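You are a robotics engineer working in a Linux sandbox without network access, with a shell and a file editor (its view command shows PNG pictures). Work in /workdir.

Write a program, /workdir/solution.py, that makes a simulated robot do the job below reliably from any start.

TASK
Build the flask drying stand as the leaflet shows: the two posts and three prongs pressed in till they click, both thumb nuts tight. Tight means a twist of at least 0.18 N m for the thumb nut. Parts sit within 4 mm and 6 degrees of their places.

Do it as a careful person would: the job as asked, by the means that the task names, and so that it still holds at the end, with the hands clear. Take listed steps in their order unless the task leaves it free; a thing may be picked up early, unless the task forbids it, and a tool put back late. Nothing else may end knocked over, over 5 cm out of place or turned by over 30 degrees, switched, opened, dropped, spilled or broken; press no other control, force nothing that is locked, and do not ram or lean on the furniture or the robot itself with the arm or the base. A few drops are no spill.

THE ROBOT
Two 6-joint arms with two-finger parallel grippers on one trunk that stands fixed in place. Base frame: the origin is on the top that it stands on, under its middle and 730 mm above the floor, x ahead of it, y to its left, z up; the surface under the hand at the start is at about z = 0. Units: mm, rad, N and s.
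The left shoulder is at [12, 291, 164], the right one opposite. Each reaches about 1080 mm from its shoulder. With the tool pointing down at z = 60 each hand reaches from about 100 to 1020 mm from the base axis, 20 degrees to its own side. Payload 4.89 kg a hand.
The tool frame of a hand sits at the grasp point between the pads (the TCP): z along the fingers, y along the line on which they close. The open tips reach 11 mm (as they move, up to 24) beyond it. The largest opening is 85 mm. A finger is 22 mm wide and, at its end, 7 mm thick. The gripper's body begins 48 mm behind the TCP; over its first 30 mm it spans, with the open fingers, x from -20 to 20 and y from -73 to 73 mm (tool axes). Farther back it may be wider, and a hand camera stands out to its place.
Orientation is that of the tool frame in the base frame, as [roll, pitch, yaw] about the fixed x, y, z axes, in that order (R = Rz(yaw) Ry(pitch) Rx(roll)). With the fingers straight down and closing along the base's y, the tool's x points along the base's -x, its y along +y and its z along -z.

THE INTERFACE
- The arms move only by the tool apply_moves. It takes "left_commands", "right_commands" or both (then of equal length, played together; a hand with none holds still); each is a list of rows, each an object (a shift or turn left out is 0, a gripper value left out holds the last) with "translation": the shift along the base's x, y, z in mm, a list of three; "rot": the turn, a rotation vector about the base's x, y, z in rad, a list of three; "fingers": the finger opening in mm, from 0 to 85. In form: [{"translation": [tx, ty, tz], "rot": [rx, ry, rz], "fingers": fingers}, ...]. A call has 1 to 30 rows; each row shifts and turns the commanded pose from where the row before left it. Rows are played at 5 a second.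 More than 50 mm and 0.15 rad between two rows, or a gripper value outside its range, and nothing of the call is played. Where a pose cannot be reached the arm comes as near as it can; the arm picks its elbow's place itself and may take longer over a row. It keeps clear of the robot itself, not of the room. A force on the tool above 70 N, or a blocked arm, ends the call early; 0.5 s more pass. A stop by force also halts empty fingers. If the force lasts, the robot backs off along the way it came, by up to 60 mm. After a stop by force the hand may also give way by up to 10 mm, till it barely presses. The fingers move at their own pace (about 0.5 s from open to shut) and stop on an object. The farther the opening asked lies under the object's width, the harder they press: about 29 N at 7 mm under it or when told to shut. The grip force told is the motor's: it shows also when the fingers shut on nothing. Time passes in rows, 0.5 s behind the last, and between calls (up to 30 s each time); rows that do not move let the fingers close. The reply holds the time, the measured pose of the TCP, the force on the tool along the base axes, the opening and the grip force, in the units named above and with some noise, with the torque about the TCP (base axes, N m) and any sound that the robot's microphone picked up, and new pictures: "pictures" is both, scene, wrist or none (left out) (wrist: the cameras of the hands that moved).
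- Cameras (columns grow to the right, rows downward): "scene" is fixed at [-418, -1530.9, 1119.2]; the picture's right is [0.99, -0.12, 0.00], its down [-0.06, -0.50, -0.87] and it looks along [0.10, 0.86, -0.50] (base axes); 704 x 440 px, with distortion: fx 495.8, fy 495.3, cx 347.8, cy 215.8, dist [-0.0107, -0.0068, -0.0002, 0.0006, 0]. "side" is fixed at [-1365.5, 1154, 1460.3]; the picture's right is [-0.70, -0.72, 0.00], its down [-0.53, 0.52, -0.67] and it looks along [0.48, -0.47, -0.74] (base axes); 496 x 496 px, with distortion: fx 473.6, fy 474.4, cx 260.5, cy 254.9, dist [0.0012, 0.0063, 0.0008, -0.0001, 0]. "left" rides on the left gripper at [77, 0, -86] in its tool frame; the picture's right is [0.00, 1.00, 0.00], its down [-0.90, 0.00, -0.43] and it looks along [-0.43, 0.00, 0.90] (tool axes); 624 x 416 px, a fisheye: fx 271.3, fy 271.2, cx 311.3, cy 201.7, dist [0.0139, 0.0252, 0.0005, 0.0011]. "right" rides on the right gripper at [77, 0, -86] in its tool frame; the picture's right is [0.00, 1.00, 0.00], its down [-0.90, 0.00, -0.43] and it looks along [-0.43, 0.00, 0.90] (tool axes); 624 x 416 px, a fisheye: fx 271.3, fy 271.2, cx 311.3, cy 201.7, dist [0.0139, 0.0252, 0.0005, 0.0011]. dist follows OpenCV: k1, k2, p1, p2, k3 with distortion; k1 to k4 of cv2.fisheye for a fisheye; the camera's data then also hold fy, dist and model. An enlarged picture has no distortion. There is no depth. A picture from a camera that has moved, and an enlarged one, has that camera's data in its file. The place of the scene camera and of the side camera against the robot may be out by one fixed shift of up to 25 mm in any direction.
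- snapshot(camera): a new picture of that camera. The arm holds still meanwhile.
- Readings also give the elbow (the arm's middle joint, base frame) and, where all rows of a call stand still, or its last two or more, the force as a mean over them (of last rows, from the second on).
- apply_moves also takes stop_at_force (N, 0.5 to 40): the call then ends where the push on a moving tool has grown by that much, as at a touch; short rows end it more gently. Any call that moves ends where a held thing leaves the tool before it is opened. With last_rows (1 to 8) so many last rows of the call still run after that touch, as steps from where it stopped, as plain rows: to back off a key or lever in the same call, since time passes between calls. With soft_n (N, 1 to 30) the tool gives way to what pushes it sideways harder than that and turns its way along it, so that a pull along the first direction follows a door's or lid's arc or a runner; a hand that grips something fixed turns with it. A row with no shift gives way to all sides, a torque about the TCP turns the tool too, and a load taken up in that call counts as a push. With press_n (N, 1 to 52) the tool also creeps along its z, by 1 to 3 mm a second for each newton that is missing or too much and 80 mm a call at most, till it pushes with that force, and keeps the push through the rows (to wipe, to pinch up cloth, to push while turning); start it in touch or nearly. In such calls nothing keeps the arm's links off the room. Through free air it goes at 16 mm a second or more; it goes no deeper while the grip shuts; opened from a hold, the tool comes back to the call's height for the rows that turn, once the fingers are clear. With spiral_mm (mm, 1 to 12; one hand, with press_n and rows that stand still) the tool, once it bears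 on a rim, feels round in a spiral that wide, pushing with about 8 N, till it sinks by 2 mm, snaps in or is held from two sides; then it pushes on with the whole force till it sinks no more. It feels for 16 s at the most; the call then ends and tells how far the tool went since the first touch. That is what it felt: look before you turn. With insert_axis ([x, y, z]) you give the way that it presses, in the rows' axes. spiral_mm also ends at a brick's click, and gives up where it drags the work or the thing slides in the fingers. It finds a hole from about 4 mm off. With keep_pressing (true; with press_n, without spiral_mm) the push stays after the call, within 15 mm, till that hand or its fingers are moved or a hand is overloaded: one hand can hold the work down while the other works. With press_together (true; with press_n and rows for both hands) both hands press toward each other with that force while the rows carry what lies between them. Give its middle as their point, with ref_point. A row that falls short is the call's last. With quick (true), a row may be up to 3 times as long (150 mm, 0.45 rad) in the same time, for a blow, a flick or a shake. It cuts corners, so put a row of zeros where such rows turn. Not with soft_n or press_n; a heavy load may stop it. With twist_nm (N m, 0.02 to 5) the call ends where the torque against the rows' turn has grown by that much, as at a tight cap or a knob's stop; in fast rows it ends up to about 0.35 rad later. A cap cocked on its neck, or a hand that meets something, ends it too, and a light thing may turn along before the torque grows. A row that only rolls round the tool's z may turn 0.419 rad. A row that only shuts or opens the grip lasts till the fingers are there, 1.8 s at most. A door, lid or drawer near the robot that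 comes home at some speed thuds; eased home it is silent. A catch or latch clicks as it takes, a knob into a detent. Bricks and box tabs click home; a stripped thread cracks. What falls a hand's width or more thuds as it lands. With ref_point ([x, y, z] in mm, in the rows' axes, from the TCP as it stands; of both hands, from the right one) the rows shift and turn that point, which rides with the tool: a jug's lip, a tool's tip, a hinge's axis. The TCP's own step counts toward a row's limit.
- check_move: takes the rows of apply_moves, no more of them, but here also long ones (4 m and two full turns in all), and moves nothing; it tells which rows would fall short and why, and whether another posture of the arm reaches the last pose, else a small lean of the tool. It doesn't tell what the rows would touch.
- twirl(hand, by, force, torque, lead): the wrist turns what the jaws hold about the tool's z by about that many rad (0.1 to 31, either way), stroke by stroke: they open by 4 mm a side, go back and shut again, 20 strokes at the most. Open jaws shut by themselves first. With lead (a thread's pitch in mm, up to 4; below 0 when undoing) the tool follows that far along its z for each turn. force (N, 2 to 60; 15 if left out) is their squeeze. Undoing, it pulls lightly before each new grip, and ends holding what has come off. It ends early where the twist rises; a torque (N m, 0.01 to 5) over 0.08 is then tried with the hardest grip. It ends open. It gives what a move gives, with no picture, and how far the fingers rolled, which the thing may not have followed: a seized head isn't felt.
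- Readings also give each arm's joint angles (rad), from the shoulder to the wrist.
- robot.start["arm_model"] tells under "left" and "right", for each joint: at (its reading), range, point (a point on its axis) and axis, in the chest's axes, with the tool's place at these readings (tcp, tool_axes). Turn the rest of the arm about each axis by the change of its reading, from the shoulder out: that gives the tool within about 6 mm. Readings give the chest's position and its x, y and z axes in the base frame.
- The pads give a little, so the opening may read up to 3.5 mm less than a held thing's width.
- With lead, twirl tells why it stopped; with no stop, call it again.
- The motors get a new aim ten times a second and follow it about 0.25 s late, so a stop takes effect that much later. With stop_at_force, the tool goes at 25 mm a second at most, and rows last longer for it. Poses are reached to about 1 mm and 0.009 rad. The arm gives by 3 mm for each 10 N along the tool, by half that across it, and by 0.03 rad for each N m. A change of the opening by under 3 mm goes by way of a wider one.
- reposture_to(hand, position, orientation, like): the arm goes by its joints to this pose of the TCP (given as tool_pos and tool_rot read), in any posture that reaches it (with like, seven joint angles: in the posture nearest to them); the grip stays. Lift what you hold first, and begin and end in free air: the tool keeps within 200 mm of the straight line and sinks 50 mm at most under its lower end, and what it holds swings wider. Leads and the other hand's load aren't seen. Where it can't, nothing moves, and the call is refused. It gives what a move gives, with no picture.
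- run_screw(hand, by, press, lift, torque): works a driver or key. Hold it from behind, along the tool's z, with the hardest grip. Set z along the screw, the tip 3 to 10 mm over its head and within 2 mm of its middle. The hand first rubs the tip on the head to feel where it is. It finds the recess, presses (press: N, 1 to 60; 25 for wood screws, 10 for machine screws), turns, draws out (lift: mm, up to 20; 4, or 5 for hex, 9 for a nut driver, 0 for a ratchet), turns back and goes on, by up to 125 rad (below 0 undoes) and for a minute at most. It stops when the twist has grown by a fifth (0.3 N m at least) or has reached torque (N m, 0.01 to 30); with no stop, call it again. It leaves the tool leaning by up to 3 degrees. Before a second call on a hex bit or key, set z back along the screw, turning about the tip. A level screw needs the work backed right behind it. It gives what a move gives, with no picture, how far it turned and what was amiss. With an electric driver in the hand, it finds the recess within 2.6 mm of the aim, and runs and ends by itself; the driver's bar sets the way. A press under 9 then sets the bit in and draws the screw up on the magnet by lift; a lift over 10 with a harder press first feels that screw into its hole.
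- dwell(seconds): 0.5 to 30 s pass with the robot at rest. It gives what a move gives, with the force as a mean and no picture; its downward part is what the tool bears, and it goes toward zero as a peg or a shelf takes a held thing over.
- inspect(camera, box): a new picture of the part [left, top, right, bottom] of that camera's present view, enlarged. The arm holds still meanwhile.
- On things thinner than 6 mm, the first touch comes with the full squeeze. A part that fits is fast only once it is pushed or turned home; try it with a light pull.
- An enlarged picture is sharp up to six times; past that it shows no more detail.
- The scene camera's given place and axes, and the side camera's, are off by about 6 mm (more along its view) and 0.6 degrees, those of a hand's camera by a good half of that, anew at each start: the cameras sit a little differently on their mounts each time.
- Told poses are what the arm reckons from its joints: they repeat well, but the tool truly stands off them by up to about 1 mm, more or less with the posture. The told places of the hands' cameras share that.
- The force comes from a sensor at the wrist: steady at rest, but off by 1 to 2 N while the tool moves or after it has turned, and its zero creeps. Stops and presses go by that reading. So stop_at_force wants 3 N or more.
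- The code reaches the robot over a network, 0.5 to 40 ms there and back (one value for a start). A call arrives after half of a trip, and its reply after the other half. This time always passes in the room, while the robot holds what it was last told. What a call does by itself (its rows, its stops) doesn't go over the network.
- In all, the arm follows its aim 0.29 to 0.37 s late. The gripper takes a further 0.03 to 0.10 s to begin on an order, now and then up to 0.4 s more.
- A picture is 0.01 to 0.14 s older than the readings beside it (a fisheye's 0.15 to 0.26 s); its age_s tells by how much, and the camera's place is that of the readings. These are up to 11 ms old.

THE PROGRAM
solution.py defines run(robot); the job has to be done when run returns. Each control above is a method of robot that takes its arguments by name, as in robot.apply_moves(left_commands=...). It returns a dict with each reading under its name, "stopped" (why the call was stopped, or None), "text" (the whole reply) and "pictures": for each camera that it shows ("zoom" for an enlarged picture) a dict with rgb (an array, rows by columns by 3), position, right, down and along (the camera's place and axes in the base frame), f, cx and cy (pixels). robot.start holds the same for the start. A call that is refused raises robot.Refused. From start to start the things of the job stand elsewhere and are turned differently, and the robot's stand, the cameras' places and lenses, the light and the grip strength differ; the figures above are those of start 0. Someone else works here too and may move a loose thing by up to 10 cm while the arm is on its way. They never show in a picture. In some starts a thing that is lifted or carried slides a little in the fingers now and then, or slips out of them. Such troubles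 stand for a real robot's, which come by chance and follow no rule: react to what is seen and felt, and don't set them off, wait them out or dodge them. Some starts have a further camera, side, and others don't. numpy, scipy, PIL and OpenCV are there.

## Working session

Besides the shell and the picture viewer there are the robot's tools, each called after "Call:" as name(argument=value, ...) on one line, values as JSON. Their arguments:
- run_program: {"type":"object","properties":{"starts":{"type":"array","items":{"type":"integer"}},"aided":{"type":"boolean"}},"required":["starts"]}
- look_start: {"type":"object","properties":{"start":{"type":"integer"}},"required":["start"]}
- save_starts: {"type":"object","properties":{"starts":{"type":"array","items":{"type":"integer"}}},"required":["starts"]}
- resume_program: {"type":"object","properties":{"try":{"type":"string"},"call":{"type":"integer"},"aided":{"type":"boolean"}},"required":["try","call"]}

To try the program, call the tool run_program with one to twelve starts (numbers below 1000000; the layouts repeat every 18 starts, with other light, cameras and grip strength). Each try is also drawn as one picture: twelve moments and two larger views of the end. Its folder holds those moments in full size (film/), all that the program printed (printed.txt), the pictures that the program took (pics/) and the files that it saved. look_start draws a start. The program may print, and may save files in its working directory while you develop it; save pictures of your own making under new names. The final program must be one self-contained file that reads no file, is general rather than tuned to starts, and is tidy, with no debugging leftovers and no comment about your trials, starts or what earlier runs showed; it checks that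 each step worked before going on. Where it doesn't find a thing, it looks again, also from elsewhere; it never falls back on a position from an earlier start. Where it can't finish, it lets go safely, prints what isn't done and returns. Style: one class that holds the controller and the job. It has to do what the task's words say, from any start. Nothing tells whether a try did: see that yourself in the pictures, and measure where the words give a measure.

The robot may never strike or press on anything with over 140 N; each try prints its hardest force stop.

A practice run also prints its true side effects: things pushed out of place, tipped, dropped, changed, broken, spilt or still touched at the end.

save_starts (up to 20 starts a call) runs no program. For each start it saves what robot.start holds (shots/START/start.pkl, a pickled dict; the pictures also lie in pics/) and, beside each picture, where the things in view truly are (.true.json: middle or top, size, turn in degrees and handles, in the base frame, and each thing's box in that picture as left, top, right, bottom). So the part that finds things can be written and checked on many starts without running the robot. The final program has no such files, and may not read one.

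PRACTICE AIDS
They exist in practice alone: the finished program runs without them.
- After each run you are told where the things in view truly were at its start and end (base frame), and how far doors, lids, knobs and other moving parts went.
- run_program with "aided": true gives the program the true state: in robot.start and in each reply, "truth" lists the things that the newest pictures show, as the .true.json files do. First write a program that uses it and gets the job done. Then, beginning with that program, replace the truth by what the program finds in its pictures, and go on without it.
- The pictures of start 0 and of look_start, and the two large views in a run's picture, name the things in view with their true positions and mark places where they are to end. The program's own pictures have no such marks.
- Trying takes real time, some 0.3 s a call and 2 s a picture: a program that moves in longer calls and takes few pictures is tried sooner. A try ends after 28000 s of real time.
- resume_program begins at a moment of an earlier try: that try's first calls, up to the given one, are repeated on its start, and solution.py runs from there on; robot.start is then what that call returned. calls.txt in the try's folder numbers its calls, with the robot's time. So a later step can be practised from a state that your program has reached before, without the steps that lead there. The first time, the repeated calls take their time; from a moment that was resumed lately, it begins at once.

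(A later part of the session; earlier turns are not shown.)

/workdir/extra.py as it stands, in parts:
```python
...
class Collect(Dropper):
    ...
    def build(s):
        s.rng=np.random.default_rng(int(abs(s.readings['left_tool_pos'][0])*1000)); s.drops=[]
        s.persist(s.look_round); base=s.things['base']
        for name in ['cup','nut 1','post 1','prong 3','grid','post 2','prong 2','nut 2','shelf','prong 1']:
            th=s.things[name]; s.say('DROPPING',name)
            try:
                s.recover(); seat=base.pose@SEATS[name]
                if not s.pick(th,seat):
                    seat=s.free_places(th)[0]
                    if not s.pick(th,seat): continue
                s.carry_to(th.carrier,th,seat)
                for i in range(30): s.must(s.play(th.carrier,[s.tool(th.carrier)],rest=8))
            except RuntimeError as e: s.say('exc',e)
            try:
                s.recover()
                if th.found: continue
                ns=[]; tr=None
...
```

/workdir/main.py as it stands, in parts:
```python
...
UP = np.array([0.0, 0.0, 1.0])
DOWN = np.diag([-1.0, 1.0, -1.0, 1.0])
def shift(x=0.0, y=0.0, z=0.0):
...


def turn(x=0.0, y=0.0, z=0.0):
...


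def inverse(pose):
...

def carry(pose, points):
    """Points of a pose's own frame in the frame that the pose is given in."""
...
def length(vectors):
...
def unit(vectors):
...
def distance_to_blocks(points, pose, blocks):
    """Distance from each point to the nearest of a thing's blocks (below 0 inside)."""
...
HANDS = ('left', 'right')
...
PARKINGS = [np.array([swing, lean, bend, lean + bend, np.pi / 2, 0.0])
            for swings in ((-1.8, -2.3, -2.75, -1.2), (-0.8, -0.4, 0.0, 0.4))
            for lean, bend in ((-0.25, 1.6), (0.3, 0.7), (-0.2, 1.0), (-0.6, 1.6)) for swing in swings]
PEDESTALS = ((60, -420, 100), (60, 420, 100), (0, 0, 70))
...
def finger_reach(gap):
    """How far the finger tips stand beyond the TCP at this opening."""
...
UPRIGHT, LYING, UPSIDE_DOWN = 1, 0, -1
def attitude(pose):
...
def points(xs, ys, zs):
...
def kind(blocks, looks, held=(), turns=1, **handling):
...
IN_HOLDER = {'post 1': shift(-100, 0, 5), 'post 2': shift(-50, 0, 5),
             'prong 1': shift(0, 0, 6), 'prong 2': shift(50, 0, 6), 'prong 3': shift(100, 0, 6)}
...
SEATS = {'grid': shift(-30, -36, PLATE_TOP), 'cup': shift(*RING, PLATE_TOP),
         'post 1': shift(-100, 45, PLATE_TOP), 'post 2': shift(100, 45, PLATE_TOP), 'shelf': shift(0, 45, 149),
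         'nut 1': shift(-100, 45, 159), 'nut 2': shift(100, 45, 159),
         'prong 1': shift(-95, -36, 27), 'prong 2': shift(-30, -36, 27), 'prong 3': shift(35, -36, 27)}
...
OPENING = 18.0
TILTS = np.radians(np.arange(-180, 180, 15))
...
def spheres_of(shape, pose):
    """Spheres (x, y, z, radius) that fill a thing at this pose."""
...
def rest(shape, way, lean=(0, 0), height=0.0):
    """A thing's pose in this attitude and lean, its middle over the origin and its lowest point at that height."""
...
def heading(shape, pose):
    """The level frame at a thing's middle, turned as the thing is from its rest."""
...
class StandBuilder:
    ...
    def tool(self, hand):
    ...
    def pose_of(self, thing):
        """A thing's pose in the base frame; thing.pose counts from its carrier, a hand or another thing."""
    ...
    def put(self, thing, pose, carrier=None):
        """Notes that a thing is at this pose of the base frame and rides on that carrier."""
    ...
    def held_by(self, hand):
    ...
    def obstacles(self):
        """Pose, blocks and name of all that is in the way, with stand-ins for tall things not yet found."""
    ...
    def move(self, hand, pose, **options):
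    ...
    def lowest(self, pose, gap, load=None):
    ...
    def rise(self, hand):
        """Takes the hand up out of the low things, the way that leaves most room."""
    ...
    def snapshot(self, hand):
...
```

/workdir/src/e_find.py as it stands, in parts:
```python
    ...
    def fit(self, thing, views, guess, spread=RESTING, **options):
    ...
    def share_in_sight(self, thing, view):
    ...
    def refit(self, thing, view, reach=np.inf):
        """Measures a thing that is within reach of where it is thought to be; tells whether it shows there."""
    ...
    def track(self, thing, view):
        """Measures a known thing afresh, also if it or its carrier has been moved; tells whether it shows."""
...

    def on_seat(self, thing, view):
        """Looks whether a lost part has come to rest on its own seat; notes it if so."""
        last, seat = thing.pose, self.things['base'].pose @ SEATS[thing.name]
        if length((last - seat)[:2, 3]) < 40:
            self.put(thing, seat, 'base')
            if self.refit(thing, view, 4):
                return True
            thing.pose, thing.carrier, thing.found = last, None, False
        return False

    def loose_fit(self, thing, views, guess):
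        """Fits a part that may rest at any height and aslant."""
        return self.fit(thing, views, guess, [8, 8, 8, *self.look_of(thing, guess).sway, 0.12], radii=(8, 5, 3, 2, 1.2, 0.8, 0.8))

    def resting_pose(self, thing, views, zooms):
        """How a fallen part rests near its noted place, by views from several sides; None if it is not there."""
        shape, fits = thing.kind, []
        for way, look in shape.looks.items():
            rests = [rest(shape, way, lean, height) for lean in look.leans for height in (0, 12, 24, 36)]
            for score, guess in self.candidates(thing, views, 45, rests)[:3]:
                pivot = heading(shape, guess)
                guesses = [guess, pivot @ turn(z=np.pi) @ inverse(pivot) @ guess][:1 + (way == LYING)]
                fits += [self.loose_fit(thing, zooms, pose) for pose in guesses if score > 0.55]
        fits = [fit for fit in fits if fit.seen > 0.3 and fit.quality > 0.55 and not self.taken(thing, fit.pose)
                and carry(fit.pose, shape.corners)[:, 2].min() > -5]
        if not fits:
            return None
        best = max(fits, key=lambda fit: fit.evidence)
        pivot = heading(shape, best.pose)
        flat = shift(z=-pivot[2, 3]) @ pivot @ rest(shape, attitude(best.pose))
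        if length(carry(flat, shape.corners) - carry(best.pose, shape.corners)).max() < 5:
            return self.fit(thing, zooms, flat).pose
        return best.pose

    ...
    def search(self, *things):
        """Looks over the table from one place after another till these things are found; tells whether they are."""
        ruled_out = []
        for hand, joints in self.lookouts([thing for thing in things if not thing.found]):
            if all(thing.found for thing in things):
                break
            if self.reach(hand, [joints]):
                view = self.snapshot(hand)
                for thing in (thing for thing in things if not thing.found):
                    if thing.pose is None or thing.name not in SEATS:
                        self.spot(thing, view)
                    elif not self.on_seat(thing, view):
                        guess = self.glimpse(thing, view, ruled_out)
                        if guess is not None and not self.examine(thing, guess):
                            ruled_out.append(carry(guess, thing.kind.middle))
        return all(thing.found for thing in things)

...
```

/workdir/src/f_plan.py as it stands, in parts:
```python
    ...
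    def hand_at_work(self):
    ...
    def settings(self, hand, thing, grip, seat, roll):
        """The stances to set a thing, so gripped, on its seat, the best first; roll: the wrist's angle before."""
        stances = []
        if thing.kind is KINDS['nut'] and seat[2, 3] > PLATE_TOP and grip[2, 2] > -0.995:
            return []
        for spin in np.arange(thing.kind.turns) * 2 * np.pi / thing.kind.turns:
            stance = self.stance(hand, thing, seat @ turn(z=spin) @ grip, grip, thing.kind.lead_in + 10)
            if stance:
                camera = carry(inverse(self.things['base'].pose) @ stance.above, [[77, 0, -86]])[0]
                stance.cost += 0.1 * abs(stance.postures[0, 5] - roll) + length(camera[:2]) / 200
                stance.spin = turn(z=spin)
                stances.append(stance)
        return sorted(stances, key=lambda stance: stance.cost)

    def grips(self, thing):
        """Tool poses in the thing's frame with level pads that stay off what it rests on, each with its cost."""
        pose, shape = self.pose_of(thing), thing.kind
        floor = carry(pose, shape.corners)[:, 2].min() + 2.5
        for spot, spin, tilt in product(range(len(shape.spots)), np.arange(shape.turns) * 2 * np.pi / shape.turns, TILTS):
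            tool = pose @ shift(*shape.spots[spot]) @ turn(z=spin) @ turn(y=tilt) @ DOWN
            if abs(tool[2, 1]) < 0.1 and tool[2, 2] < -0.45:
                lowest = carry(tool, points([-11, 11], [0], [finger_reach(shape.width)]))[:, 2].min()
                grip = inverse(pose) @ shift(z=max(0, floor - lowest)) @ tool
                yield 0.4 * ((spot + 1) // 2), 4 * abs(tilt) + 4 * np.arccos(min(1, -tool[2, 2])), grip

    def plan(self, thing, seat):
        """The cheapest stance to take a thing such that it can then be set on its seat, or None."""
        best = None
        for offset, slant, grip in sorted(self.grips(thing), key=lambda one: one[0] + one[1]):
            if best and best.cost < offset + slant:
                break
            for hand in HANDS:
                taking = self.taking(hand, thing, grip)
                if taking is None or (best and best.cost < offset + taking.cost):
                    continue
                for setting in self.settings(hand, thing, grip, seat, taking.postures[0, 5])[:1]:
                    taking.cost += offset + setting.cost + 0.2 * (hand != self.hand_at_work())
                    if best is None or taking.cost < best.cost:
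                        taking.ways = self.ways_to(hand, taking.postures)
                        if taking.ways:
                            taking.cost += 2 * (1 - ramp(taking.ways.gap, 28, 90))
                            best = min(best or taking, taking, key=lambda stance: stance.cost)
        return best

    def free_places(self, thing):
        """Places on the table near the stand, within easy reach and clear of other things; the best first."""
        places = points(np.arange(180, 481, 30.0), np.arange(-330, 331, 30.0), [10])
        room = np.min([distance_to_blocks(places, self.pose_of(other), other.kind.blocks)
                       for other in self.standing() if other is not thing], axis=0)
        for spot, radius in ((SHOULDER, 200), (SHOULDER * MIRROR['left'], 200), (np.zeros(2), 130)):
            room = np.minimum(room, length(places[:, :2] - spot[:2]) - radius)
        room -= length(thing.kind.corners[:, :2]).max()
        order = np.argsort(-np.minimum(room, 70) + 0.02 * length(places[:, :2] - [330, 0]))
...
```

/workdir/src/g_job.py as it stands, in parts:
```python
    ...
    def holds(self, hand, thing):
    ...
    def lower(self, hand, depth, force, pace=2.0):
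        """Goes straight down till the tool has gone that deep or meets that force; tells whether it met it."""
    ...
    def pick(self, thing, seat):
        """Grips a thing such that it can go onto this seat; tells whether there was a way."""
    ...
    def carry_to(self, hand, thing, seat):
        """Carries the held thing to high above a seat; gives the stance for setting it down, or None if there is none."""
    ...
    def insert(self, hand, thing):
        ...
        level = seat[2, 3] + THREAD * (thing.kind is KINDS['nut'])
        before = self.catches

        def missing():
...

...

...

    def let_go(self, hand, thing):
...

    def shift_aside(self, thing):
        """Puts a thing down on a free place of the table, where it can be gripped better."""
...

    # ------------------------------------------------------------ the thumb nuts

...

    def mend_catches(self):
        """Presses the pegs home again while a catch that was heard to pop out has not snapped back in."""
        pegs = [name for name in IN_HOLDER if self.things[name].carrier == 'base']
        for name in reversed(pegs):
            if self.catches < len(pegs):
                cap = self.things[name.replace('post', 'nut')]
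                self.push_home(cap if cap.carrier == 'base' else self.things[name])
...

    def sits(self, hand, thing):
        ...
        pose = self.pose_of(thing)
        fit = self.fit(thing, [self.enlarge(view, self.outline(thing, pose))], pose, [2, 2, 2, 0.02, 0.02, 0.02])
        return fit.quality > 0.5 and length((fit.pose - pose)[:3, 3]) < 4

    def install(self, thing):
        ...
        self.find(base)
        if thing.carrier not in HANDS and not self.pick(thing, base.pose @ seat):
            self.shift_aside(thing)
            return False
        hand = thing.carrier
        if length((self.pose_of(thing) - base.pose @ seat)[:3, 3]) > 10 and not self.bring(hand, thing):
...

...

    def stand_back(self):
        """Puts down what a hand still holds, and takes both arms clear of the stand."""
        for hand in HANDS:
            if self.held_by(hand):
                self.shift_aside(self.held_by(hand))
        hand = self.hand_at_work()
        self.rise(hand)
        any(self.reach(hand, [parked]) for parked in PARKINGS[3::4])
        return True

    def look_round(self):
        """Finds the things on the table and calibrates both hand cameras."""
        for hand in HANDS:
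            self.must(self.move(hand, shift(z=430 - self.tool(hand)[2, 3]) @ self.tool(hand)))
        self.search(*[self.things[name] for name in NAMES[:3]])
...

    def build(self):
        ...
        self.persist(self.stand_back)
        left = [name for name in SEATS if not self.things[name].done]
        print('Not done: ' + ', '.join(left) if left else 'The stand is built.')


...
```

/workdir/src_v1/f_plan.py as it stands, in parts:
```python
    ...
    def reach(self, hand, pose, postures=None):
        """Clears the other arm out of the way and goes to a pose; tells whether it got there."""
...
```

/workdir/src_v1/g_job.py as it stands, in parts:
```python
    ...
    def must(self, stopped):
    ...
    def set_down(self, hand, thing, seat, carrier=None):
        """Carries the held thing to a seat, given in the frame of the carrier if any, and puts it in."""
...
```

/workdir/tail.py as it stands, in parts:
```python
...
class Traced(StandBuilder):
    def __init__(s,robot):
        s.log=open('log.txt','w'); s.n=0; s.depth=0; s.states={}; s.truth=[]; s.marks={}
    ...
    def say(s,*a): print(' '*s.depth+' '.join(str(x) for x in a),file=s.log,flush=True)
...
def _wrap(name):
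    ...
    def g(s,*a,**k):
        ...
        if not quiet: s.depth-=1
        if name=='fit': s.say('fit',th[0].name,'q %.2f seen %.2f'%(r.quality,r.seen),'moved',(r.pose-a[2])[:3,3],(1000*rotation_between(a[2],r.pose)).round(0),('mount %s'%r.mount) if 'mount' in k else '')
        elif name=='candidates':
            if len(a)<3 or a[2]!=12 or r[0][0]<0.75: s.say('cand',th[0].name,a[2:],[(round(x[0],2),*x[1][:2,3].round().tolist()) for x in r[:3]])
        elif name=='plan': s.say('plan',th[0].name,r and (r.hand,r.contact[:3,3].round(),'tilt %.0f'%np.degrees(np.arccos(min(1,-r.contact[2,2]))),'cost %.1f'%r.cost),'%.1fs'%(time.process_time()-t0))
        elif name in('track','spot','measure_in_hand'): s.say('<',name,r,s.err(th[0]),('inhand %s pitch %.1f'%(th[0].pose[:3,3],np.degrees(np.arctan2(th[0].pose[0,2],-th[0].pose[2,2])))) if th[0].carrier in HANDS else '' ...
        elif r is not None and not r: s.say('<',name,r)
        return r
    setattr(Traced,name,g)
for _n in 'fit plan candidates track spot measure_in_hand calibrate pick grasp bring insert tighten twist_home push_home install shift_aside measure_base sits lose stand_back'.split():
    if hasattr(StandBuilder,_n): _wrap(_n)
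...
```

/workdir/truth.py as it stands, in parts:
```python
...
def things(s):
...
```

```bash
cd /workdir && rm -rf src_v3 && cp -r src src_v3 && python3 - <<'E'
import re
def sub(f,a,b):
    s=open(f).read(); assert s.count(a)==1,(f,a,s.count(a)); open(f,'w').write(s.replace(a,b))
def between(f,a,b,new):
    s=open(f).read(); i=s.index(a); j=s.index(b,i) if b else len(s); open(f,'w').write(s[:i]+new+s[j:])
F='src/f_plan.py'
sub(F,"""            stance = self.stance(hand, thing, seat @ turn(z=spin) @ grip, grip, thing.kind.lead_in + 10)
""","""            contact = seat @ turn(z=spin) @ grip
            level = contact[2, 2] < -0.35 and abs(contact[2, 1]) < 0.25
            stance = level and self.stance(hand, thing, contact, grip, thing.kind.lead_in + 10)
""")
between(F,"    def grips(self","    def plan(self",'''    def grips(self, thing, seat):
        """Tool poses in the thing's frame whose finger tips stay off the ground, here and at the seat; with their costs."""
        pose, shape = self.pose_of(thing), thing.kind
        lean = abs(np.arccos(np.clip(pose[2, 2], -1, 1)) - np.arccos(attitude(pose)))
        tips = np.vstack([points([-11, 11], [-gap / 2 - 7, gap / 2 + 7], [finger_reach(gap)])
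                          for gap in (shape.width, shape.width + OPENING)])
        for spot, spin, tilt in product(range(len(shape.spots)), np.arange(shape.turns) * 2 * np.pi / shape.turns, TILTS):
            grip = shift(*shape.spots[spot]) @ turn(z=spin) @ turn(y=tilt) @ DOWN
            ups = np.array([pose[2, :3], UP if attitude(seat) == UPRIGHT else -unit(grip[:3, 2] * [1, 1, 0])])
            slants = np.arccos(np.clip(-ups @ grip[:3, 2], -1, 1))
            if slants.max() < 1.1 and abs(ups[0] @ grip[:3, 1]) < 0.1 + lean:
                for up in ups:
                    grip = shift(*up * max(0, (shape.corners @ up).min() + 2.5 - (carry(grip, tips) @ up).min())) @ grip
                yield 0.4 * ((spot + 1) // 2) + slants ** 2 @ [0.7, 0.9], 4 * slants.sum(), grip

''')
sub(F,"sorted(self.grips(thing), key","sorted(self.grips(thing, seat), key")
between(F,"    def free_places(self",None,'''    def free_places(self, thing, way):
        """A few poses in this attitude on the table near the stand, clear of other things."""
        resting, spheres = rest(thing.kind, way), spheres_of(thing.kind, np.eye(4))
        places = np.array([shift(x, y) @ turn(z=yaw) @ resting for x, y, yaw in
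                           points(range(170, 451, 35), range(-315, 316, 35), np.arange(8) * np.pi / 4)])
        spots = carry(places, spheres[:, :3])
        rooms = [distance_to_blocks(spots, pose, blocks) for pose, blocks, name in self.obstacles() if name != thing.name]
        rooms += [length(spots[..., :2] - (x, y)) - 1.7 * radius for x, y, radius in PEDESTALS]
        rooms += [560 - spots[..., 0], 420 - abs(spots[..., 1])]
        room = (np.min(rooms, axis=0) - spheres[:, 3]).min(axis=1)
        liking = np.minimum(room, 70) - 0.02 * length(places[:, :2, 3] - [330, 0]) + self.random.uniform(0, 12, len(room))
        return [places[index] for index in np.argsort(-liking)[:6] if room[index] > 12]
''')
G='src/g_job.py'
sub(G,"""        view = self.snapshot(hand)
        if not self.track(thing, view):
            gone""","""        view = self.snapshot(hand)
        if self.share_in_sight(thing, view) > 0.3 and not self.track(thing, view):
            gone""")
sub(G,"        before = self.catches\n","        before = min(self.catches, len(self.pegs_in()))\n")
between(G,"    def shift_aside(self","    # ------------------------------------------------------------ the thumb nuts",'''    def set_down(self, hand, thing):
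        """Lowers the held thing till it rests on something, and lets go."""
        self.lower(hand, self.lowest(self.tool(hand), self.gap(hand)) + 3, 4.5, pace=4)
        shape, pose = thing.kind, self.pose_of(thing)
        self.put(thing, shift(z=-carry(pose, shape.middle)[2]) @ heading(shape, pose) @ rest(shape, attitude(pose)))
        self.let_go(hand, thing)

    def shift_aside(self, thing):
        """Puts a thing down on a free place of the table, upright or on its side, where it can be gripped better."""
        ways = (LYING, UPRIGHT) if thing.name in IN_HOLDER else (UPRIGHT, LYING)
        for place in (place for way in ways if way in thing.kind.looks for place in self.free_places(thing, way)):
            if thing.carrier in HANDS or self.pick(thing, place):
                hand = thing.carrier
                stance = self.carry_to(hand, thing, shift(z=6) @ place)
                if stance:
                    self.must(self.move(hand, shift(z=100) @ stance.contact, rest=2))
                    thing.pose = thing.pose @ inverse(stance.spin)
                    return self.set_down(hand, thing)
        raise RuntimeError(f'found no way to handle the {thing.name}')

''')
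sub(G,'''    def mend_catches(self):
        """Presses the pegs home again while a catch that was heard to pop out has not snapped back in."""
        pegs = [name for name in IN_HOLDER if self.things[name].carrier == 'base']
        for name in reversed(pegs):
            if self.catches < len(pegs):
''','''    def pegs_in(self):
        return [name for name in IN_HOLDER if self.things[name].carrier == 'base']

    def mend_catches(self):
        """Presses the pegs home again while a catch that was heard to pop out has not snapped back in."""
        for name in reversed(self.pegs_in()):
            if self.catches < len(self.pegs_in()):
''')
sub(G,"""pose, [2, 2, 2, 0.02, 0.02, 0.02])
        return fit.quality > 0.5 and length((fit.pose - pose)[:3, 3]) < 4
""","""pose, [2, 2, 1, 0.02, 0.02, 0.02])
        return fit.quality > 0.5 and length((fit.pose - pose)[:2, 3]) < 4 and abs((fit.pose - pose)[2, 3]) < 5
""")
sub(G,"""        if thing.carrier not in HANDS and not self.pick(thing, base.pose @ seat):
            self.shift_aside(thing)
""","""        if thing.carrier not in HANDS and not self.pick(thing, base.pose @ seat):
            if thing.carrier != 'base':
                self.shift_aside(thing)
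""")
between(G,"    def stand_back(self","    def look_round(self",'''    def stand_back(self):
        """Puts down what a hand still holds, and takes the arm clear of the stand."""
        for hand in (hand for hand in HANDS if self.held_by(hand)):
            try:
                self.shift_aside(self.held_by(hand))
            except RuntimeError:
                if self.held_by(hand) and self.holds(hand, self.held_by(hand)):
                    self.set_down(hand, self.held_by(hand))
        hand = self.hand_at_work()
        self.rise(hand)
        any(self.reach(hand, [parked]) for parked in PARKINGS[3::4])
        return True

''')
sub(G,"""        left = [name for name in SEATS if not self.things[name].done]
""","""        left = [name for name in SEATS if not self.things[name].done]
        left += ['a catch that was heard to pop out'] * (self.catches < len(self.pegs_in()))
""")
E_='src/e_find.py'
between(E_,"    def on_seat(self","    def loose_fit(self",'''    def in_place(self, thing, view):
        """Looks whether a lost part has come to rest on its own seat or back in the holder; notes it if so."""
        last = thing.pose
        for carrier, places in (('base', SEATS), ('holder', IN_HOLDER)):
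            if thing.name in places and self.things[carrier].found:
                thing.pose, thing.carrier = places[thing.name], carrier
                if length((self.pose_of(thing) - last)[:2, 3]) < 60 and self.refit(thing, view, 4):
                    return True
        thing.pose, thing.carrier = last, None
        return False

''')
sub(E_,"self.on_seat(","self.in_place(")
sub(E_,"for height in (0, 12, 24, 36)]","for height in (0, 12, 24, 38, 52)]")
T='tail.py'
sub(T,"stand_back'.split()","stand_back in_place glimpse examine set_down'.split()")
sub(T,"in('track','spot','measure_in_hand')","in('track','spot','measure_in_hand','in_place','examine')")
sub(T,"s.say('cand',th[0].name,a[2:],","s.say('cand',th[0].name,a[2:3],")
sub(T,"        elif r is not None and not r:","        elif name=='glimpse': s.say('<',name,None if r is None else (carry(r,th[0].kind.middle).round(),attitude(r)))\n        elif r is not None and not r:")
sub(T,"        if name=='fit': s.say(","        if name=='fit' and s.hush: pass\n        elif name=='fit': s.say(")
sub(T,"    def __init__(s,robot):","    hush=0\n    def loose_fit(s,*a):\n        s.hush=1\n        try: return super().loose_fit(*a)\n        finally: s.hush=0\n    def __init__(s,robot):")
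E
mv extra.py extra_drop.py; ./mk.sh; sed -i 's/s.free_places(th)/s.free_places(th,UPRIGHT)/' fk.py; (python3 fk.py 0 > p1_0.txt 2>&1 & python3 fk.py 1 > p1_1.txt 2>&1; wait); cut -c1-170 p1_0.txt p1_1.txt
```

```text
1753 solution.py
0 [] rows 931 8s [-1.8  -0.25  1.6 ] [-1.2  -0.25  1.6 ]
2 ['nut 1 r t30 x0 gap255 aside', 'prong 3 r t15 x0 gap549'] rows 773 17s [-2.3  0.3  0.7] [-1.2  -0.25  1.6 ]
4 ['grid r t0 x-60 gap102', 'cup l t0 x0 gap71'] rows 981 8s [-1.8  -0.25  1.6 ] [-1.2  -0.25  1.6 ]
6 [] rows 1060 9s [-1.8  -0.25  1.6 ] [-1.2  -0.25  1.6 ]
8 ['grid r t0 x-30 gap77'] rows 928 9s [-1.8  -0.25  1.6 ] [-1.2  -0.25  1.6 ]
10 ['nut 1 l t15 x0 gap71 aside'] rows 969 9s [-1.2  -0.25  1.6 ] [-2.75  0.3   0.7 ]
12 ['nut 1 l t0 x0 gap85'] rows 1124 8s [-1.2  -0.25  1.6 ] [-2.75  0.3   0.7 ]
14 ['grid r t0 x60 gap104'] rows 937 8s [-1.8  -0.25  1.6 ] [-1.2  -0.25  1.6 ]
16 [] rows 921 10s [-1.8  -0.25  1.6 ] [-1.2  -0.25  1.6 ]
1 [] rows 935 10s [-1.8  -0.25  1.6 ] [-1.2  -0.25  1.6 ]
3 [] rows 929 11s [-1.8  -0.25  1.6 ] [-1.2  -0.25  1.6 ]
5 ['shelf l t0 x-60 gap432'] rows 896 11s [-1.8  -0.25  1.6 ] [-1.2  -0.25  1.6 ]
7 ['nut 1 l t0 x0 gap82'] rows 861 10s [-1.2  -0.25  1.6 ] [-2.75  0.3   0.7 ]
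9 ['grid r t0 x30 gap91', 'nut 2 l t15 x0 gap388 aside'] rows 966 11s [-1.2  -0.25  1.6 ] [-2.3  0.3  0.7]
11 ['nut 1 l t15 x0 gap65 aside'] rows 960 7s [-1.8  -0.25  1.6 ] [-1.2  -0.25  1.6 ]
13 [] rows 904 10s [-1.8  -0.25  1.6 ] [-1.2  -0.25  1.6 ]
15 ['grid l t15 x-30 gap393'] rows 940 9s [ 0.4  -0.25  1.6 ] [-2.75 -0.25  1.6 ]
17 ['grid r t0 x0 gap78'] rows 873 9s [-1.8  -0.25  1.6 ] [-1.2  -0.25  1.6 ]
```

Call:
run_program(starts=[54,55,56,57,58,59,60,61,62,63,64,65], aided=true)

```text
start 54: the program ran to its end; ended at 875 s after 524 calls; force stops 0; side effects: none; picture: runs/020_start54/film.png
truly, at the start (base frame, mm): drying stand base middle [350.0, 52.0, 26.0], turned -82.0 degrees; draining grid middle [181.0, 263.0, 5.0], turned -87.0 degrees; slotted shelf middle [514.0, 389.0, 5.0], turned -123.0 degrees; brush cup middle [263.0, -163.0, 35.0], turned -110.0 degrees; flask prong middle [400.0, -283.0, 70.0], turned -77.0 degrees; flask prong middle [412.0, -332.0, 70.0], turned -77.0 degrees; flask prong middle [423.0, -381.0, 70.0], turned -77.0 degrees; square post middle [378.0, -186.0, 78.0], turned -77.0 degrees; thumb nut middle [289.0, -237.0, 9.0], turned -122.0 degrees; square post middle [389.0, -235.0, 78.0], turned -77.0 degrees; thumb nut middle [561.0, -334.0, 9.0], turned 146.0 degrees; peg holder middle [400.0, -283.0, 9.0], turned -77.0 degrees; drying stand leaflet middle [625.0, -36.0, 133.0], turned -90.0 degrees; bud vase middle [680.0, -430.0, 75.0], turned -90.0 degrees
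truly, at the end (base frame, mm): drying stand base middle [350.0, 51.0, 26.0], turned -82.0 degrees; draining grid middle [309.0, 75.0, 29.0], turned -82.0 degrees; slotted shelf middle [395.0, 58.0, 154.0], turned -81.0 degrees; brush cup middle [329.0, -50.0, 59.0], turned -100.0 degrees; flask prong middle [300.0, 140.0, 91.0], turned 12.0 degrees; flask prong middle [310.0, 76.0, 91.0], turned 98.0 degrees; flask prong middle [319.0, 11.0, 91.0], turned -82.0 degrees; square post middle [380.0, 157.0, 97.0], turned -81.0 degrees; thumb nut middle [380.0, 157.0, 168.0], turned -117.0 degrees; square post middle [409.0, -41.0, 97.0], turned -82.0 degrees
Setback: a move ended early: stopped in row 5 (right hand): the held thing left the tool; the commanded pose is now the measured one
Setback: a move ended early: stopped in row 5 (left hand): the held thing left the tool; the commanded pose is now the measured one
The stand is built.

start 55: the program ran to its end; ended at 234 s after 206 calls; force stops 0; side effects: none; picture: runs/020_start55/film.png
truly, at the start (base frame, mm): drying stand base middle [353.0, 95.0, 26.0], turned -95.0 degrees; draining grid middle [132.0, 229.0, 5.0], turned -97.0 degrees; slotted shelf middle [419.0, 437.0, 5.0], turned 49.0 degrees; brush cup middle [356.0, -412.0, 35.0], turned 150.0 degrees; flask prong middle [447.0, -221.0, 70.0], turned -76.0 degrees; flask prong middle [460.0, -270.0, 70.0], turned -76.0 degrees; flask prong middle [472.0, -318.0, 70.0], turned -76.0 degrees; square post middle [423.0, -124.0, 78.0], turned -76.0 degrees; thumb nut middle [165.0, -242.0, 9.0], turned 44.0 degrees; square post middle [435.0, -173.0, 78.0], turned -76.0 degrees; thumb nut middle [243.0, -107.0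, 9.0], turned -88.0 degrees; bud vase middle [680.0, -430.0, 75.0], turned -90.0 degrees; drying stand leaflet middle [637.0, -6.0, 133.0], turned -89.0 degrees; peg holder middle [447.0, -221.0, 9.0], turned -76.0 degrees
truly, at the end (base frame, mm): drying stand base middle [353.0, 95.0, 26.0], turned -95.0 degrees; draining grid middle [132.0, 229.0, 5.0], turned -97.0 degrees; slotted shelf middle [419.0, 437.0, 5.0], turned 49.0 degrees; brush cup middle [356.0, -412.0, 35.0], turned 150.0 degrees; flask prong middle [447.0, -221.0, 70.0], turned -76.0 degrees; flask prong middle [460.0, -270.0, 70.0], turned -76.0 degrees; flask prong middle [472.0, -318.0, 70.0], turned -76.0 degrees; square post middle [423.0, -124.0, 78.0], turned -76.0 degrees; thumb nut middle [165.0, -242.0, 9.0], turned 44.0 degrees; square post middle [435.0, -173.0, 78.0], turned -76.0 degrees; thumb nut middle [243.0, -107.0, 9.0], turned -88.0 degrees
Setback: the views of the base from the left hand do not agree
Setback: the views of the base from the left hand do not agree
Setback: the views of the base from the left hand do not agree
Setback: the views of the base from the left hand do not agree
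Setback: the views of the base from the left hand do not agree
Setback: the views of the base from the left hand do not agree
Setback: the views of the base from the left hand do not agree
Setback: the views of the base from the left hand do not agree
Setback: the views of the base from the left hand do not agree
Setback: the views of the base from the left hand do not agree
Not done: grid, cup, post 1, post 2, shelf, nut 1, nut 2, prong 1, prong 2, prong 3

start 56: the program ran to its end; ended at 1075 s after 655 calls; force stops 0; side effects: none; picture: runs/020_start56/film.png
truly, at the start (base frame, mm): drying stand base middle [279.0, -29.0, 26.0], turned -68.0 degrees; draining grid middle [103.0, 235.0, 5.0], turned 98.0 degrees; slotted shelf middle [366.0, 257.0, 5.0], turned -103.0 degrees; brush cup middle [63.0, -189.0, 35.0], turned 87.0 degrees; flask prong middle [257.0, -352.0, 70.0], turned -97.0 degrees; flask prong middle [250.0, -402.0, 70.0], turned -97.0 degrees; flask prong middle [244.0, -451.0, 70.0], turned -97.0 degrees; square post middle [269.0, -253.0, 78.0], turned -97.0 degrees; thumb nut middle [85.0, 31.0, 9.0], turned -146.0 degrees; square post middle [263.0, -302.0, 78.0], turned -97.0 degrees; thumb nut middle [410.0, -270.0, 9.0], turned -18.0 degrees; drying stand leaflet middle [550.0, -32.0, 133.0], turned -91.0 degrees; bud vase middle [580.0, -530.0, 75.0], turned -90.0 degrees; peg holder middle [257.0, -352.0, 9.0], turned -97.0 degrees
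truly, at the end (base frame, mm): drying stand base middle [279.0, -29.0, 26.0], turned -69.0 degrees; draining grid middle [234.0, -14.0, 29.0], turned 112.0 degrees; slotted shelf middle [320.0, -12.0, 154.0], turned -69.0 degrees; brush cup middle [281.0, -133.0, 59.0], turned 79.0 degrees; flask prong middle [211.0, 46.0, 91.0], turned 21.0 degrees; flask prong middle [234.0, -15.0, 91.0], turned -38.0 degrees; flask prong middle [258.0, -75.0, 91.0], turned -9.0 degrees; square post middle [284.0, 80.0, 97.0], turned -69.0 degrees; thumb nut middle [357.0, -106.0, 168.0], turned 82.0 degrees; square post middle [357.0, -106.0, 97.0], turned -69.0 degrees; thumb nut middle [284.0, 80.0, 168.0], turned -7.0 degrees
Setback: the nut 2 is not where it was seen
The stand is built.

start 57: the program ran to its end; ended at 770 s after 446 calls; force stops 0; side effects: none; picture: runs/020_start57/film.png
truly, at the start (base frame, mm): drying stand base middle [169.0, 81.0, 26.0], turned -96.0 degrees; draining grid middle [253.0, 349.0, 5.0], turned 14.0 degrees; slotted shelf middle [352.0, 119.0, 5.0], turned 68.0 degrees; brush cup middle [435.0, -50.0, 35.0], turned 14.0 degrees; flask prong middle [472.0, -255.0, 70.0], turned -93.0 degrees; flask prong middle [469.0, -305.0, 70.0], turned -93.0 degrees; flask prong middle [466.0, -355.0, 70.0], turned -93.0 degrees; square post middle [477.0, -155.0, 78.0], turned -93.0 degrees; thumb nut middle [484.0, 135.0, 9.0], turned -121.0 degrees; square post middle [475.0, -205.0, 78.0], turned -93.0 degrees; thumb nut middle [263.0, -186.0, 9.0], turned -94.0 degrees; drying stand leaflet middle [644.0, 79.0, 133.0], turned -91.0 degrees; bud vase middle [680.0, -430.0, 75.0], turned -90.0 degrees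; peg holder middle [472.0, -255.0, 9.0], turned -93.0 degrees
truly, at the end (base frame, mm): drying stand base middle [168.0, 80.0, 26.0], turned -96.0 degrees; draining grid middle [135.0, 113.0, 29.0], turned 84.0 degrees; slotted shelf middle [214.0, 76.0, 154.0], turned 85.0 degrees; brush cup middle [123.0, -12.0, 59.0], turned 38.0 degrees; flask prong middle [142.0, 178.0, 91.0], turned 55.0 degrees; flask prong middle [135.0, 113.0, 91.0], turned 54.0 degrees; flask prong middle [129.0, 49.0, 91.0], turned -66.0 degrees; square post middle [223.0, 175.0, 97.0], turned -97.0 degrees; thumb nut middle [223.0, 175.0, 168.0], turned -145.0 degrees; thumb nut middle [203.0, -24.0, 168.0], turned -134.0 degrees
The stand is built.

start 58: the program ran to its end; ended at 265 s after 145 calls; force stops 0; side effects: none; picture: runs/020_start58/film.png
truly, at the start (base frame, mm): drying stand base middle [229.0, 46.0, 26.0], turned 76.0 degrees; draining grid middle [143.0, 299.0, 5.0], turned 165.0 degrees; slotted shelf middle [446.0, 429.0, 5.0], turned 30.0 degrees; brush cup middle [161.0, -304.0, 35.0], turned -153.0 degrees; flask prong middle [432.0, -266.0, 70.0], turned -75.0 degrees; flask prong middle [445.0, -314.0, 70.0], turned -75.0 degrees; flask prong middle [458.0, -362.0, 70.0], turned -75.0 degrees; square post middle [405.0, -169.0, 78.0], turned -75.0 degrees; thumb nut middle [357.0, -479.0, 9.0], turned 1.0 degrees; square post middle [418.0, -217.0, 78.0], turned -75.0 degrees; thumb nut middle [399.0, -58.0, 9.0], turned -161.0 degrees; drying stand leaflet middle [623.0, 79.0, 133.0], turned -86.0 degrees; bud vase middle [680.0, -430.0, 75.0], turned -90.0 degrees; peg holder middle [432.0, -266.0, 9.0], turned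 -75.0 degrees
truly, at the end (base frame, mm): drying stand base middle [229.0, 46.0, 26.0], turned 76.0 degrees; draining grid middle [256.0, 8.0, 29.0], turned 76.0 degrees; slotted shelf middle [446.0, 429.0, 5.0], turned 30.0 degrees; brush cup middle [287.0, 130.0, 59.0], turned -19.0 degrees; flask prong middle [432.0, -266.0, 70.0], turned -75.0 degrees; flask prong middle [445.0, -314.0, 70.0], turned -75.0 degrees; flask prong middle [458.0, -362.0, 70.0], turned -75.0 degrees; square post middle [411.0, -191.0, 81.0], turned -75.0 degrees; thumb nut middle [357.0, -479.0, 9.0], turned 1.0 degrees; square post middle [421.0, -226.0, 78.0], turned -75.0 degrees; thumb nut middle [399.0, -58.0, 9.0], turned -161.0 degrees
Setback: a move ended early: stopped in row 1 (left hand): the held thing left the tool; the commanded pose is now the measured one
Setback: found no way to handle the post 1
Setback: found no way to handle the post 1
Setback: found no way to handle the post 1
Setback: found no way to handle the post 1
Setback: found no way to handle the post 1
Setback: found no way to handle the post 1
Setback: found no way to handle the post 1
Setback: found no way to handle the post 1
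Setback: found no way to handle the post 1
Not done: post 1, post 2, shelf, nut 1, nut 2, prong 1, prong 2, prong 3

start 59: the program ran to its end; ended at 992 s after 575 calls; force stops 0; side effects: none; picture: runs/020_start59/film.png
truly, at the start (base frame, mm): drying stand base middle [265.0, 63.0, 26.0], turned -71.0 degrees; draining grid middle [74.0, 247.0, 5.0], turned -103.0 degrees; slotted shelf middle [334.0, 449.0, 5.0], turned 143.0 degrees; brush cup middle [448.0, -329.0, 35.0], turned 97.0 degrees; flask prong middle [323.0, -235.0, 70.0], turned -91.0 degrees; flask prong middle [323.0, -285.0, 70.0], turned -91.0 degrees; flask prong middle [322.0, -335.0, 70.0], turned -91.0 degrees; square post middle [324.0, -135.0, 78.0], turned -91.0 degrees; thumb nut middle [105.0, 113.0, 9.0], turned -155.0 degrees; square post middle [324.0, -185.0, 78.0], turned -91.0 degrees; thumb nut middle [106.0, -70.0, 9.0], turned -77.0 degrees; paper napkins middle [570.0, 510.0, 66.0], turned -78.0 degrees; napkin holder middle [570.0, 510.0, 47.0], turned -78.0 degrees; drying stand leaflet middle [503.0, 97.0, 133.0], turned -90.0 degrees; peg holder middle [323.0, -235.0, 9.0], turned -91.0 degrees; bud vase middle [580.0, -430.0, 75.0], turned -90.0 degrees
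truly, at the end (base frame, mm): drying stand base middle [265.0, 62.0, 26.0], turned -72.0 degrees; draining grid middle [222.0, 79.0, 29.0], turned -72.0 degrees; slotted shelf middle [307.0, 76.0, 154.0], turned 108.0 degrees; brush cup middle [261.0, -42.0, 59.0], turned 91.0 degrees; flask prong middle [200.0, 141.0, 91.0], turned -12.0 degrees; flask prong middle [221.0, 79.0, 91.0], turned -71.0 degrees; flask prong middle [242.0, 17.0, 91.0], turned -72.0 degrees; square post middle [276.0, 171.0, 97.0], turned -73.0 degrees; thumb nut middle [276.0, 171.0, 168.0], turned 139.0 degrees; square post middle [339.0, -19.0, 97.0], turned -73.0 degrees; thumb nut middle [339.0, -19.0, 168.0], turned -156.0 degrees
The stand is built.

start 60: the program ran to its end; ended at 799 s after 466 calls; force stops 0; side effects: none; picture: runs/020_start60/film.png
truly, at the start (base frame, mm): drying stand base middle [255.0, 13.0, 26.0], turned -27.0 degrees; draining grid middle [168.0, 277.0, 5.0], turned -76.0 degrees; slotted shelf middle [483.0, 280.0, 5.0], turned 3.0 degrees; brush cup middle [328.0, -346.0, 35.0], turned 63.0 degrees; flask prong middle [466.0, -221.0, 70.0], turned -95.0 degrees; flask prong middle [461.0, -271.0, 70.0], turned -95.0 degrees; flask prong middle [456.0, -321.0, 70.0], turned -95.0 degrees; square post middle [475.0, -122.0, 78.0], turned -95.0 degrees; thumb nut middle [228.0, -173.0, 9.0], turned 96.0 degrees; square post middle [471.0, -171.0, 78.0], turned -95.0 degrees; thumb nut middle [151.0, -166.0, 9.0], turned -33.0 degrees; bud vase middle [680.0, -480.0, 75.0], turned -90.0 degrees; drying stand leaflet middle [635.0, -108.0, 133.0], turned -93.0 degrees; peg holder middle [466.0, -221.0, 9.0], turned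 -95.0 degrees; paper napkins middle [670.0, 460.0, 66.0], turned -78.0 degrees; napkin holder middle [670.0, 460.0, 47.0], turned -78.0 degrees
truly, at the end (base frame, mm): drying stand base middle [256.0, 13.0, 26.0], turned -27.0 degrees; draining grid middle [213.0, -6.0, 29.0], turned -27.0 degrees; slotted shelf middle [276.0, 53.0, 154.0], turned -27.0 degrees; brush cup middle [326.0, -64.0, 59.0], turned 65.0 degrees; flask prong middle [155.0, 24.0, 91.0], turned -118.0 degrees; flask prong middle [213.0, -6.0, 91.0], turned -156.0 degrees; flask prong middle [270.0, -35.0, 91.0], turned -57.0 degrees; square post middle [187.0, 98.0, 97.0], turned -29.0 degrees; thumb nut middle [365.0, 7.0, 168.0], turned 94.0 degrees; square post middle [365.0, 7.0, 97.0], turned -27.0 degrees; thumb nut middle [187.0, 98.0, 168.0], turned -62.0 degrees
The stand is built.

start 61: the program ran to its end; ended at 819 s after 487 calls; force stops 0; side effects: none; picture: runs/020_start61/film.png
truly, at the start (base frame, mm): drying stand base middle [364.0, 174.0, 26.0], turned 90.0 degrees; draining grid middle [58.0, 180.0, 5.0], turned -51.0 degrees; slotted shelf middle [376.0, 498.0, 5.0], turned 125.0 degrees; brush cup middle [199.0, 59.0, 35.0], turned -67.0 degrees; flask prong middle [290.0, -100.0, 70.0], turned -84.0 degrees; flask prong middle [295.0, -149.0, 70.0], turned -84.0 degrees; flask prong middle [300.0, -199.0, 70.0], turned -84.0 degrees; square post middle [281.0, 0.0, 78.0], turned -84.0 degrees; thumb nut middle [222.0, -337.0, 9.0], turned 52.0 degrees; square post middle [285.0, -50.0, 78.0], turned -84.0 degrees; thumb nut middle [209.0, -14.0, 9.0], turned -79.0 degrees; drying stand leaflet middle [581.0, 117.0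, 133.0], turned -87.0 degrees; bud vase middle [630.0, -380.0, 75.0], turned -90.0 degrees; paper napkins middle [620.0, 560.0, 66.0], turned -78.0 degrees; napkin holder middle [620.0, 560.0, 47.0], turned -78.0 degrees
truly, at the end (base frame, mm): drying stand base middle [363.0, 174.0, 26.0], turned 90.0 degrees; draining grid middle [399.0, 144.0, 29.0], turned -90.0 degrees; slotted shelf middle [318.0, 174.0, 154.0], turned 90.0 degrees; brush cup middle [399.0, 271.0, 59.0], turned -96.0 degrees; flask prong middle [399.0, 79.0, 91.0], turned -60.0 degrees; flask prong middle [399.0, 144.0, 91.0], turned -60.0 degrees; flask prong middle [399.0, 209.0, 91.0], turned 0.0 degrees; square post middle [318.0, 74.0, 97.0], turned -91.0 degrees; thumb nut middle [318.0, 74.0, 168.0], turned -25.0 degrees; square post middle [318.0, 274.0, 97.0], turned -92.0 degrees; thumb nut middle [318.0, 274.0, 168.0], turned -61.0 degrees
Setback: a move ended early: stopped in row 3 (right hand): the held thing left the tool; the commanded pose is now the measured one
Setback: a move ended early: stopped in row 5 (left hand): the held thing left the tool; the commanded pose is now the measured one
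The stand is built.

start 62: the program ran to its end; ended at 767 s after 452 calls; force stops 0; side effects: none; picture: runs/020_start62/film.png
truly, at the start (base frame, mm): drying stand base middle [264.0, 65.0, 26.0], turned 37.0 degrees; draining grid middle [171.0, 284.0, 5.0], turned -156.0 degrees; slotted shelf middle [453.0, 347.0, 5.0], turned -72.0 degrees; brush cup middle [480.0, 6.0, 35.0], turned -168.0 degrees; flask prong middle [458.0, -244.0, 70.0], turned -74.0 degrees; flask prong middle [472.0, -292.0, 70.0], turned -74.0 degrees; flask prong middle [485.0, -340.0, 70.0], turned -74.0 degrees; square post middle [430.0, -148.0, 78.0], turned -74.0 degrees; thumb nut middle [482.0, 96.0, 9.0], turned -79.0 degrees; square post middle [444.0, -196.0, 78.0], turned -74.0 degrees; thumb nut middle [308.0, -288.0, 9.0], turned -42.0 degrees; drying stand leaflet middle [644.0, 69.0, 133.0], turned -94.0 degrees; bud vase middle [680.0, -430.0, 75.0], turned -90.0 degrees; peg holder middle [458.0, -244.0, 9.0], turned -74.0 degrees; paper napkins middle [670.0, 510.0, 66.0], turned -78.0 degrees
truly, at the end (base frame, mm): drying stand base middle [263.0, 66.0, 26.0], turned 37.0 degrees; draining grid middle [261.0, 19.0, 29.0], turned -143.0 degrees; slotted shelf middle [236.0, 102.0, 154.0], turned -144.0 degrees; brush cup middle [362.0, 95.0, 59.0], turned -162.0 degrees; flask prong middle [209.0, -20.0, 91.0], turned -84.0 degrees; flask prong middle [261.0, 19.0, 91.0], turned -54.0 degrees; flask prong middle [313.0, 58.0, 91.0], turned 6.0 degrees; square post middle [156.0, 42.0, 97.0], turned 36.0 degrees; thumb nut middle [317.0, 162.0, 168.0], turned -108.0 degrees; square post middle [317.0, 162.0, 97.0], turned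 35.0 degrees; thumb nut middle [156.0, 42.0, 168.0], turned -133.0 degrees
The stand is built.

start 63: the program ran to its end; ended at 852 s after 471 calls; force stops 0; side effects: none; picture: runs/020_start63/film.png
truly, at the start (base frame, mm): drying stand base middle [336.0, 147.0, 26.0], turned -112.0 degrees; draining grid middle [284.0, 428.0, 5.0], turned -119.0 degrees; slotted shelf middle [85.0, 220.0, 5.0], turned -94.0 degrees; brush cup middle [143.0, 36.0, 35.0], turned -159.0 degrees; flask prong middle [342.0, -191.0, 70.0], turned -71.0 degrees; flask prong middle [358.0, -238.0, 70.0], turned -71.0 degrees; flask prong middle [374.0, -285.0, 70.0], turned -71.0 degrees; square post middle [310.0, -96.0, 78.0], turned -71.0 degrees; thumb nut middle [121.0, -224.0, 9.0], turned 55.0 degrees; square post middle [326.0, -143.0, 78.0], turned -71.0 degrees; thumb nut middle [505.0, -91.0, 9.0], turned 9.0 degrees; drying stand leaflet middle [591.0, 159.0, 133.0], turned -90.0 degrees; bud vase middle [630.0, -380.0, 75.0], turned -90.0 degrees; peg holder middle [342.0, -191.0, 9.0], turned -71.0 degrees
truly, at the end (base frame, mm): drying stand base middle [337.0, 145.0, 26.0], turned -113.0 degrees; draining grid middle [315.0, 187.0, 29.0], turned -112.0 degrees; slotted shelf middle [378.0, 129.0, 154.0], turned -112.0 degrees; brush cup middle [266.0, 70.0, 59.0], turned 177.0 degrees; flask prong middle [340.0, 246.0, 91.0], turned 68.0 degrees; flask prong middle [315.0, 186.0, 91.0], turned 67.0 degrees; flask prong middle [290.0, 126.0, 91.0], turned -83.0 degrees; square post middle [416.0, 220.0, 97.0], turned -113.0 degrees; thumb nut middle [416.0, 220.0, 168.0], turned 139.0 degrees; square post middle [340.0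, 35.0, 97.0], turned -114.0 degrees; thumb nut middle [340.0, 35.0, 168.0], turned -56.0 degrees
The stand is built.

start 64: the program ran to its end; ended at 1007 s after 598 calls; force stops 0; side effects: none; picture: runs/020_start64/film.png
truly, at the start (base frame, mm): drying stand base middle [352.0, 126.0, 26.0], turned -94.0 degrees; draining grid middle [125.0, 248.0, 5.0], turned -28.0 degrees; slotted shelf middle [454.0, 431.0, 5.0], turned -90.0 degrees; brush cup middle [600.0, -308.0, 35.0], turned 3.0 degrees; flask prong middle [369.0, -233.0, 70.0], turned -109.0 degrees; flask prong middle [353.0, -281.0, 70.0], turned -109.0 degrees; flask prong middle [337.0, -328.0, 70.0], turned -109.0 degrees; square post middle [402.0, -139.0, 78.0], turned -109.0 degrees; thumb nut middle [193.0, -404.0, 9.0], turned -15.0 degrees; square post middle [386.0, -186.0, 78.0], turned -109.0 degrees; thumb nut middle [180.0, -288.0, 9.0], turned 138.0 degrees; drying stand leaflet middle [585.0, 34.0, 133.0], turned -82.0 degrees; bud vase middle [680.0, -430.0, 75.0], turned -90.0 degrees; peg holder middle [369.0, -233.0, 9.0], turned -109.0 degrees
truly, at the end (base frame, mm): drying stand base middle [351.0, 126.0, 26.0], turned -94.0 degrees; draining grid middle [318.0, 159.0, 29.0], turned -94.0 degrees; slotted shelf middle [395.0, 124.0, 154.0], turned -94.0 degrees; brush cup middle [309.0, 31.0, 59.0], turned -29.0 degrees; flask prong middle [321.0, 224.0, 91.0], turned 56.0 degrees; flask prong middle [317.0, 159.0, 91.0], turned 56.0 degrees; flask prong middle [313.0, 94.0, 91.0], turned -67.0 degrees; square post middle [402.0, 223.0, 97.0], turned -95.0 degrees; thumb nut middle [389.0, 24.0, 168.0], turned 36.0 degrees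; square post middle [389.0, 24.0, 97.0], turned -95.0 degrees; thumb nut middle [402.0, 223.0, 168.0], turned -116.0 degrees
Setback: a move ended early: stopped in row 5 (right hand): the held thing left the tool; the commanded pose is now the measured one
Setback: the fingers did not close on the grid
Setback: the prong 3 does not show on its seat
The stand is built.

start 65: the program ran to its end; ended at 2028 s after 756 calls; force stops 0; side effects: none; picture: runs/020_start65/film.png
truly, at the start (base frame, mm): drying stand base middle [272.0, -92.0, 26.0], turned 128.0 degrees; draining grid middle [88.0, 185.0, 5.0], turned 43.0 degrees; slotted shelf middle [368.0, 228.0, 5.0], turned -153.0 degrees; brush cup middle [460.0, -579.0, 35.0], turned -159.0 degrees; flask prong middle [305.0, -447.0, 70.0], turned -109.0 degrees; flask prong middle [289.0, -494.0, 70.0], turned -109.0 degrees; flask prong middle [273.0, -542.0, 70.0], turned -109.0 degrees; square post middle [337.0, -352.0, 78.0], turned -109.0 degrees; thumb nut middle [191.0, -362.0, 9.0], turned -75.0 degrees; square post middle [321.0, -400.0, 78.0], turned -109.0 degrees; thumb nut middle [70.0, -198.0, 9.0], turned -80.0 degrees; drying stand leaflet middle [566.0, -191.0, 133.0], turned -80.0 degrees
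truly, at the end (base frame, mm): drying stand base middle [272.0, -92.0, 26.0], turned 128.0 degrees; draining grid middle [319.0, -93.0, 29.0], turned -51.0 degrees; slotted shelf middle [368.0, 228.0, 5.0], turned -153.0 degrees; brush cup middle [537.0, -449.0, 24.0], turned -60.0 degrees; flask prong middle [305.0, -447.0, 70.0], turned -109.0 degrees; flask prong middle [289.0, -494.0, 70.0], turned -109.0 degrees; flask prong middle [273.0, -542.0, 70.0], turned -109.0 degrees; square post middle [337.0, -352.0, 78.0], turned -109.0 degrees; thumb nut middle [191.0, -362.0, 9.0], turned -75.0 degrees; square post middle [321.0, -400.0, 78.0], turned -109.0 degrees; thumb nut middle [70.0, -198.0, 9.0], turned -80.0 degrees
Setback: a move ended early: stopped in row 10 (right hand): the held thing left the tool; the commanded pose is now the measured one
Setback: the cup is nowhere to be seen
Setback: the cup is nowhere to be seen
Setback: the cup is nowhere to be seen
Setback: the cup is nowhere to be seen
Setback: the cup is nowhere to be seen
Setback: the cup is nowhere to be seen
Setback: the cup is nowhere to be seen
Setback: the cup is nowhere to be seen
Setback: the cup is nowhere to be seen
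Not done: cup, post 1, post 2, shelf, nut 1, nut 2, prong 1, prong 2, prong 3
```

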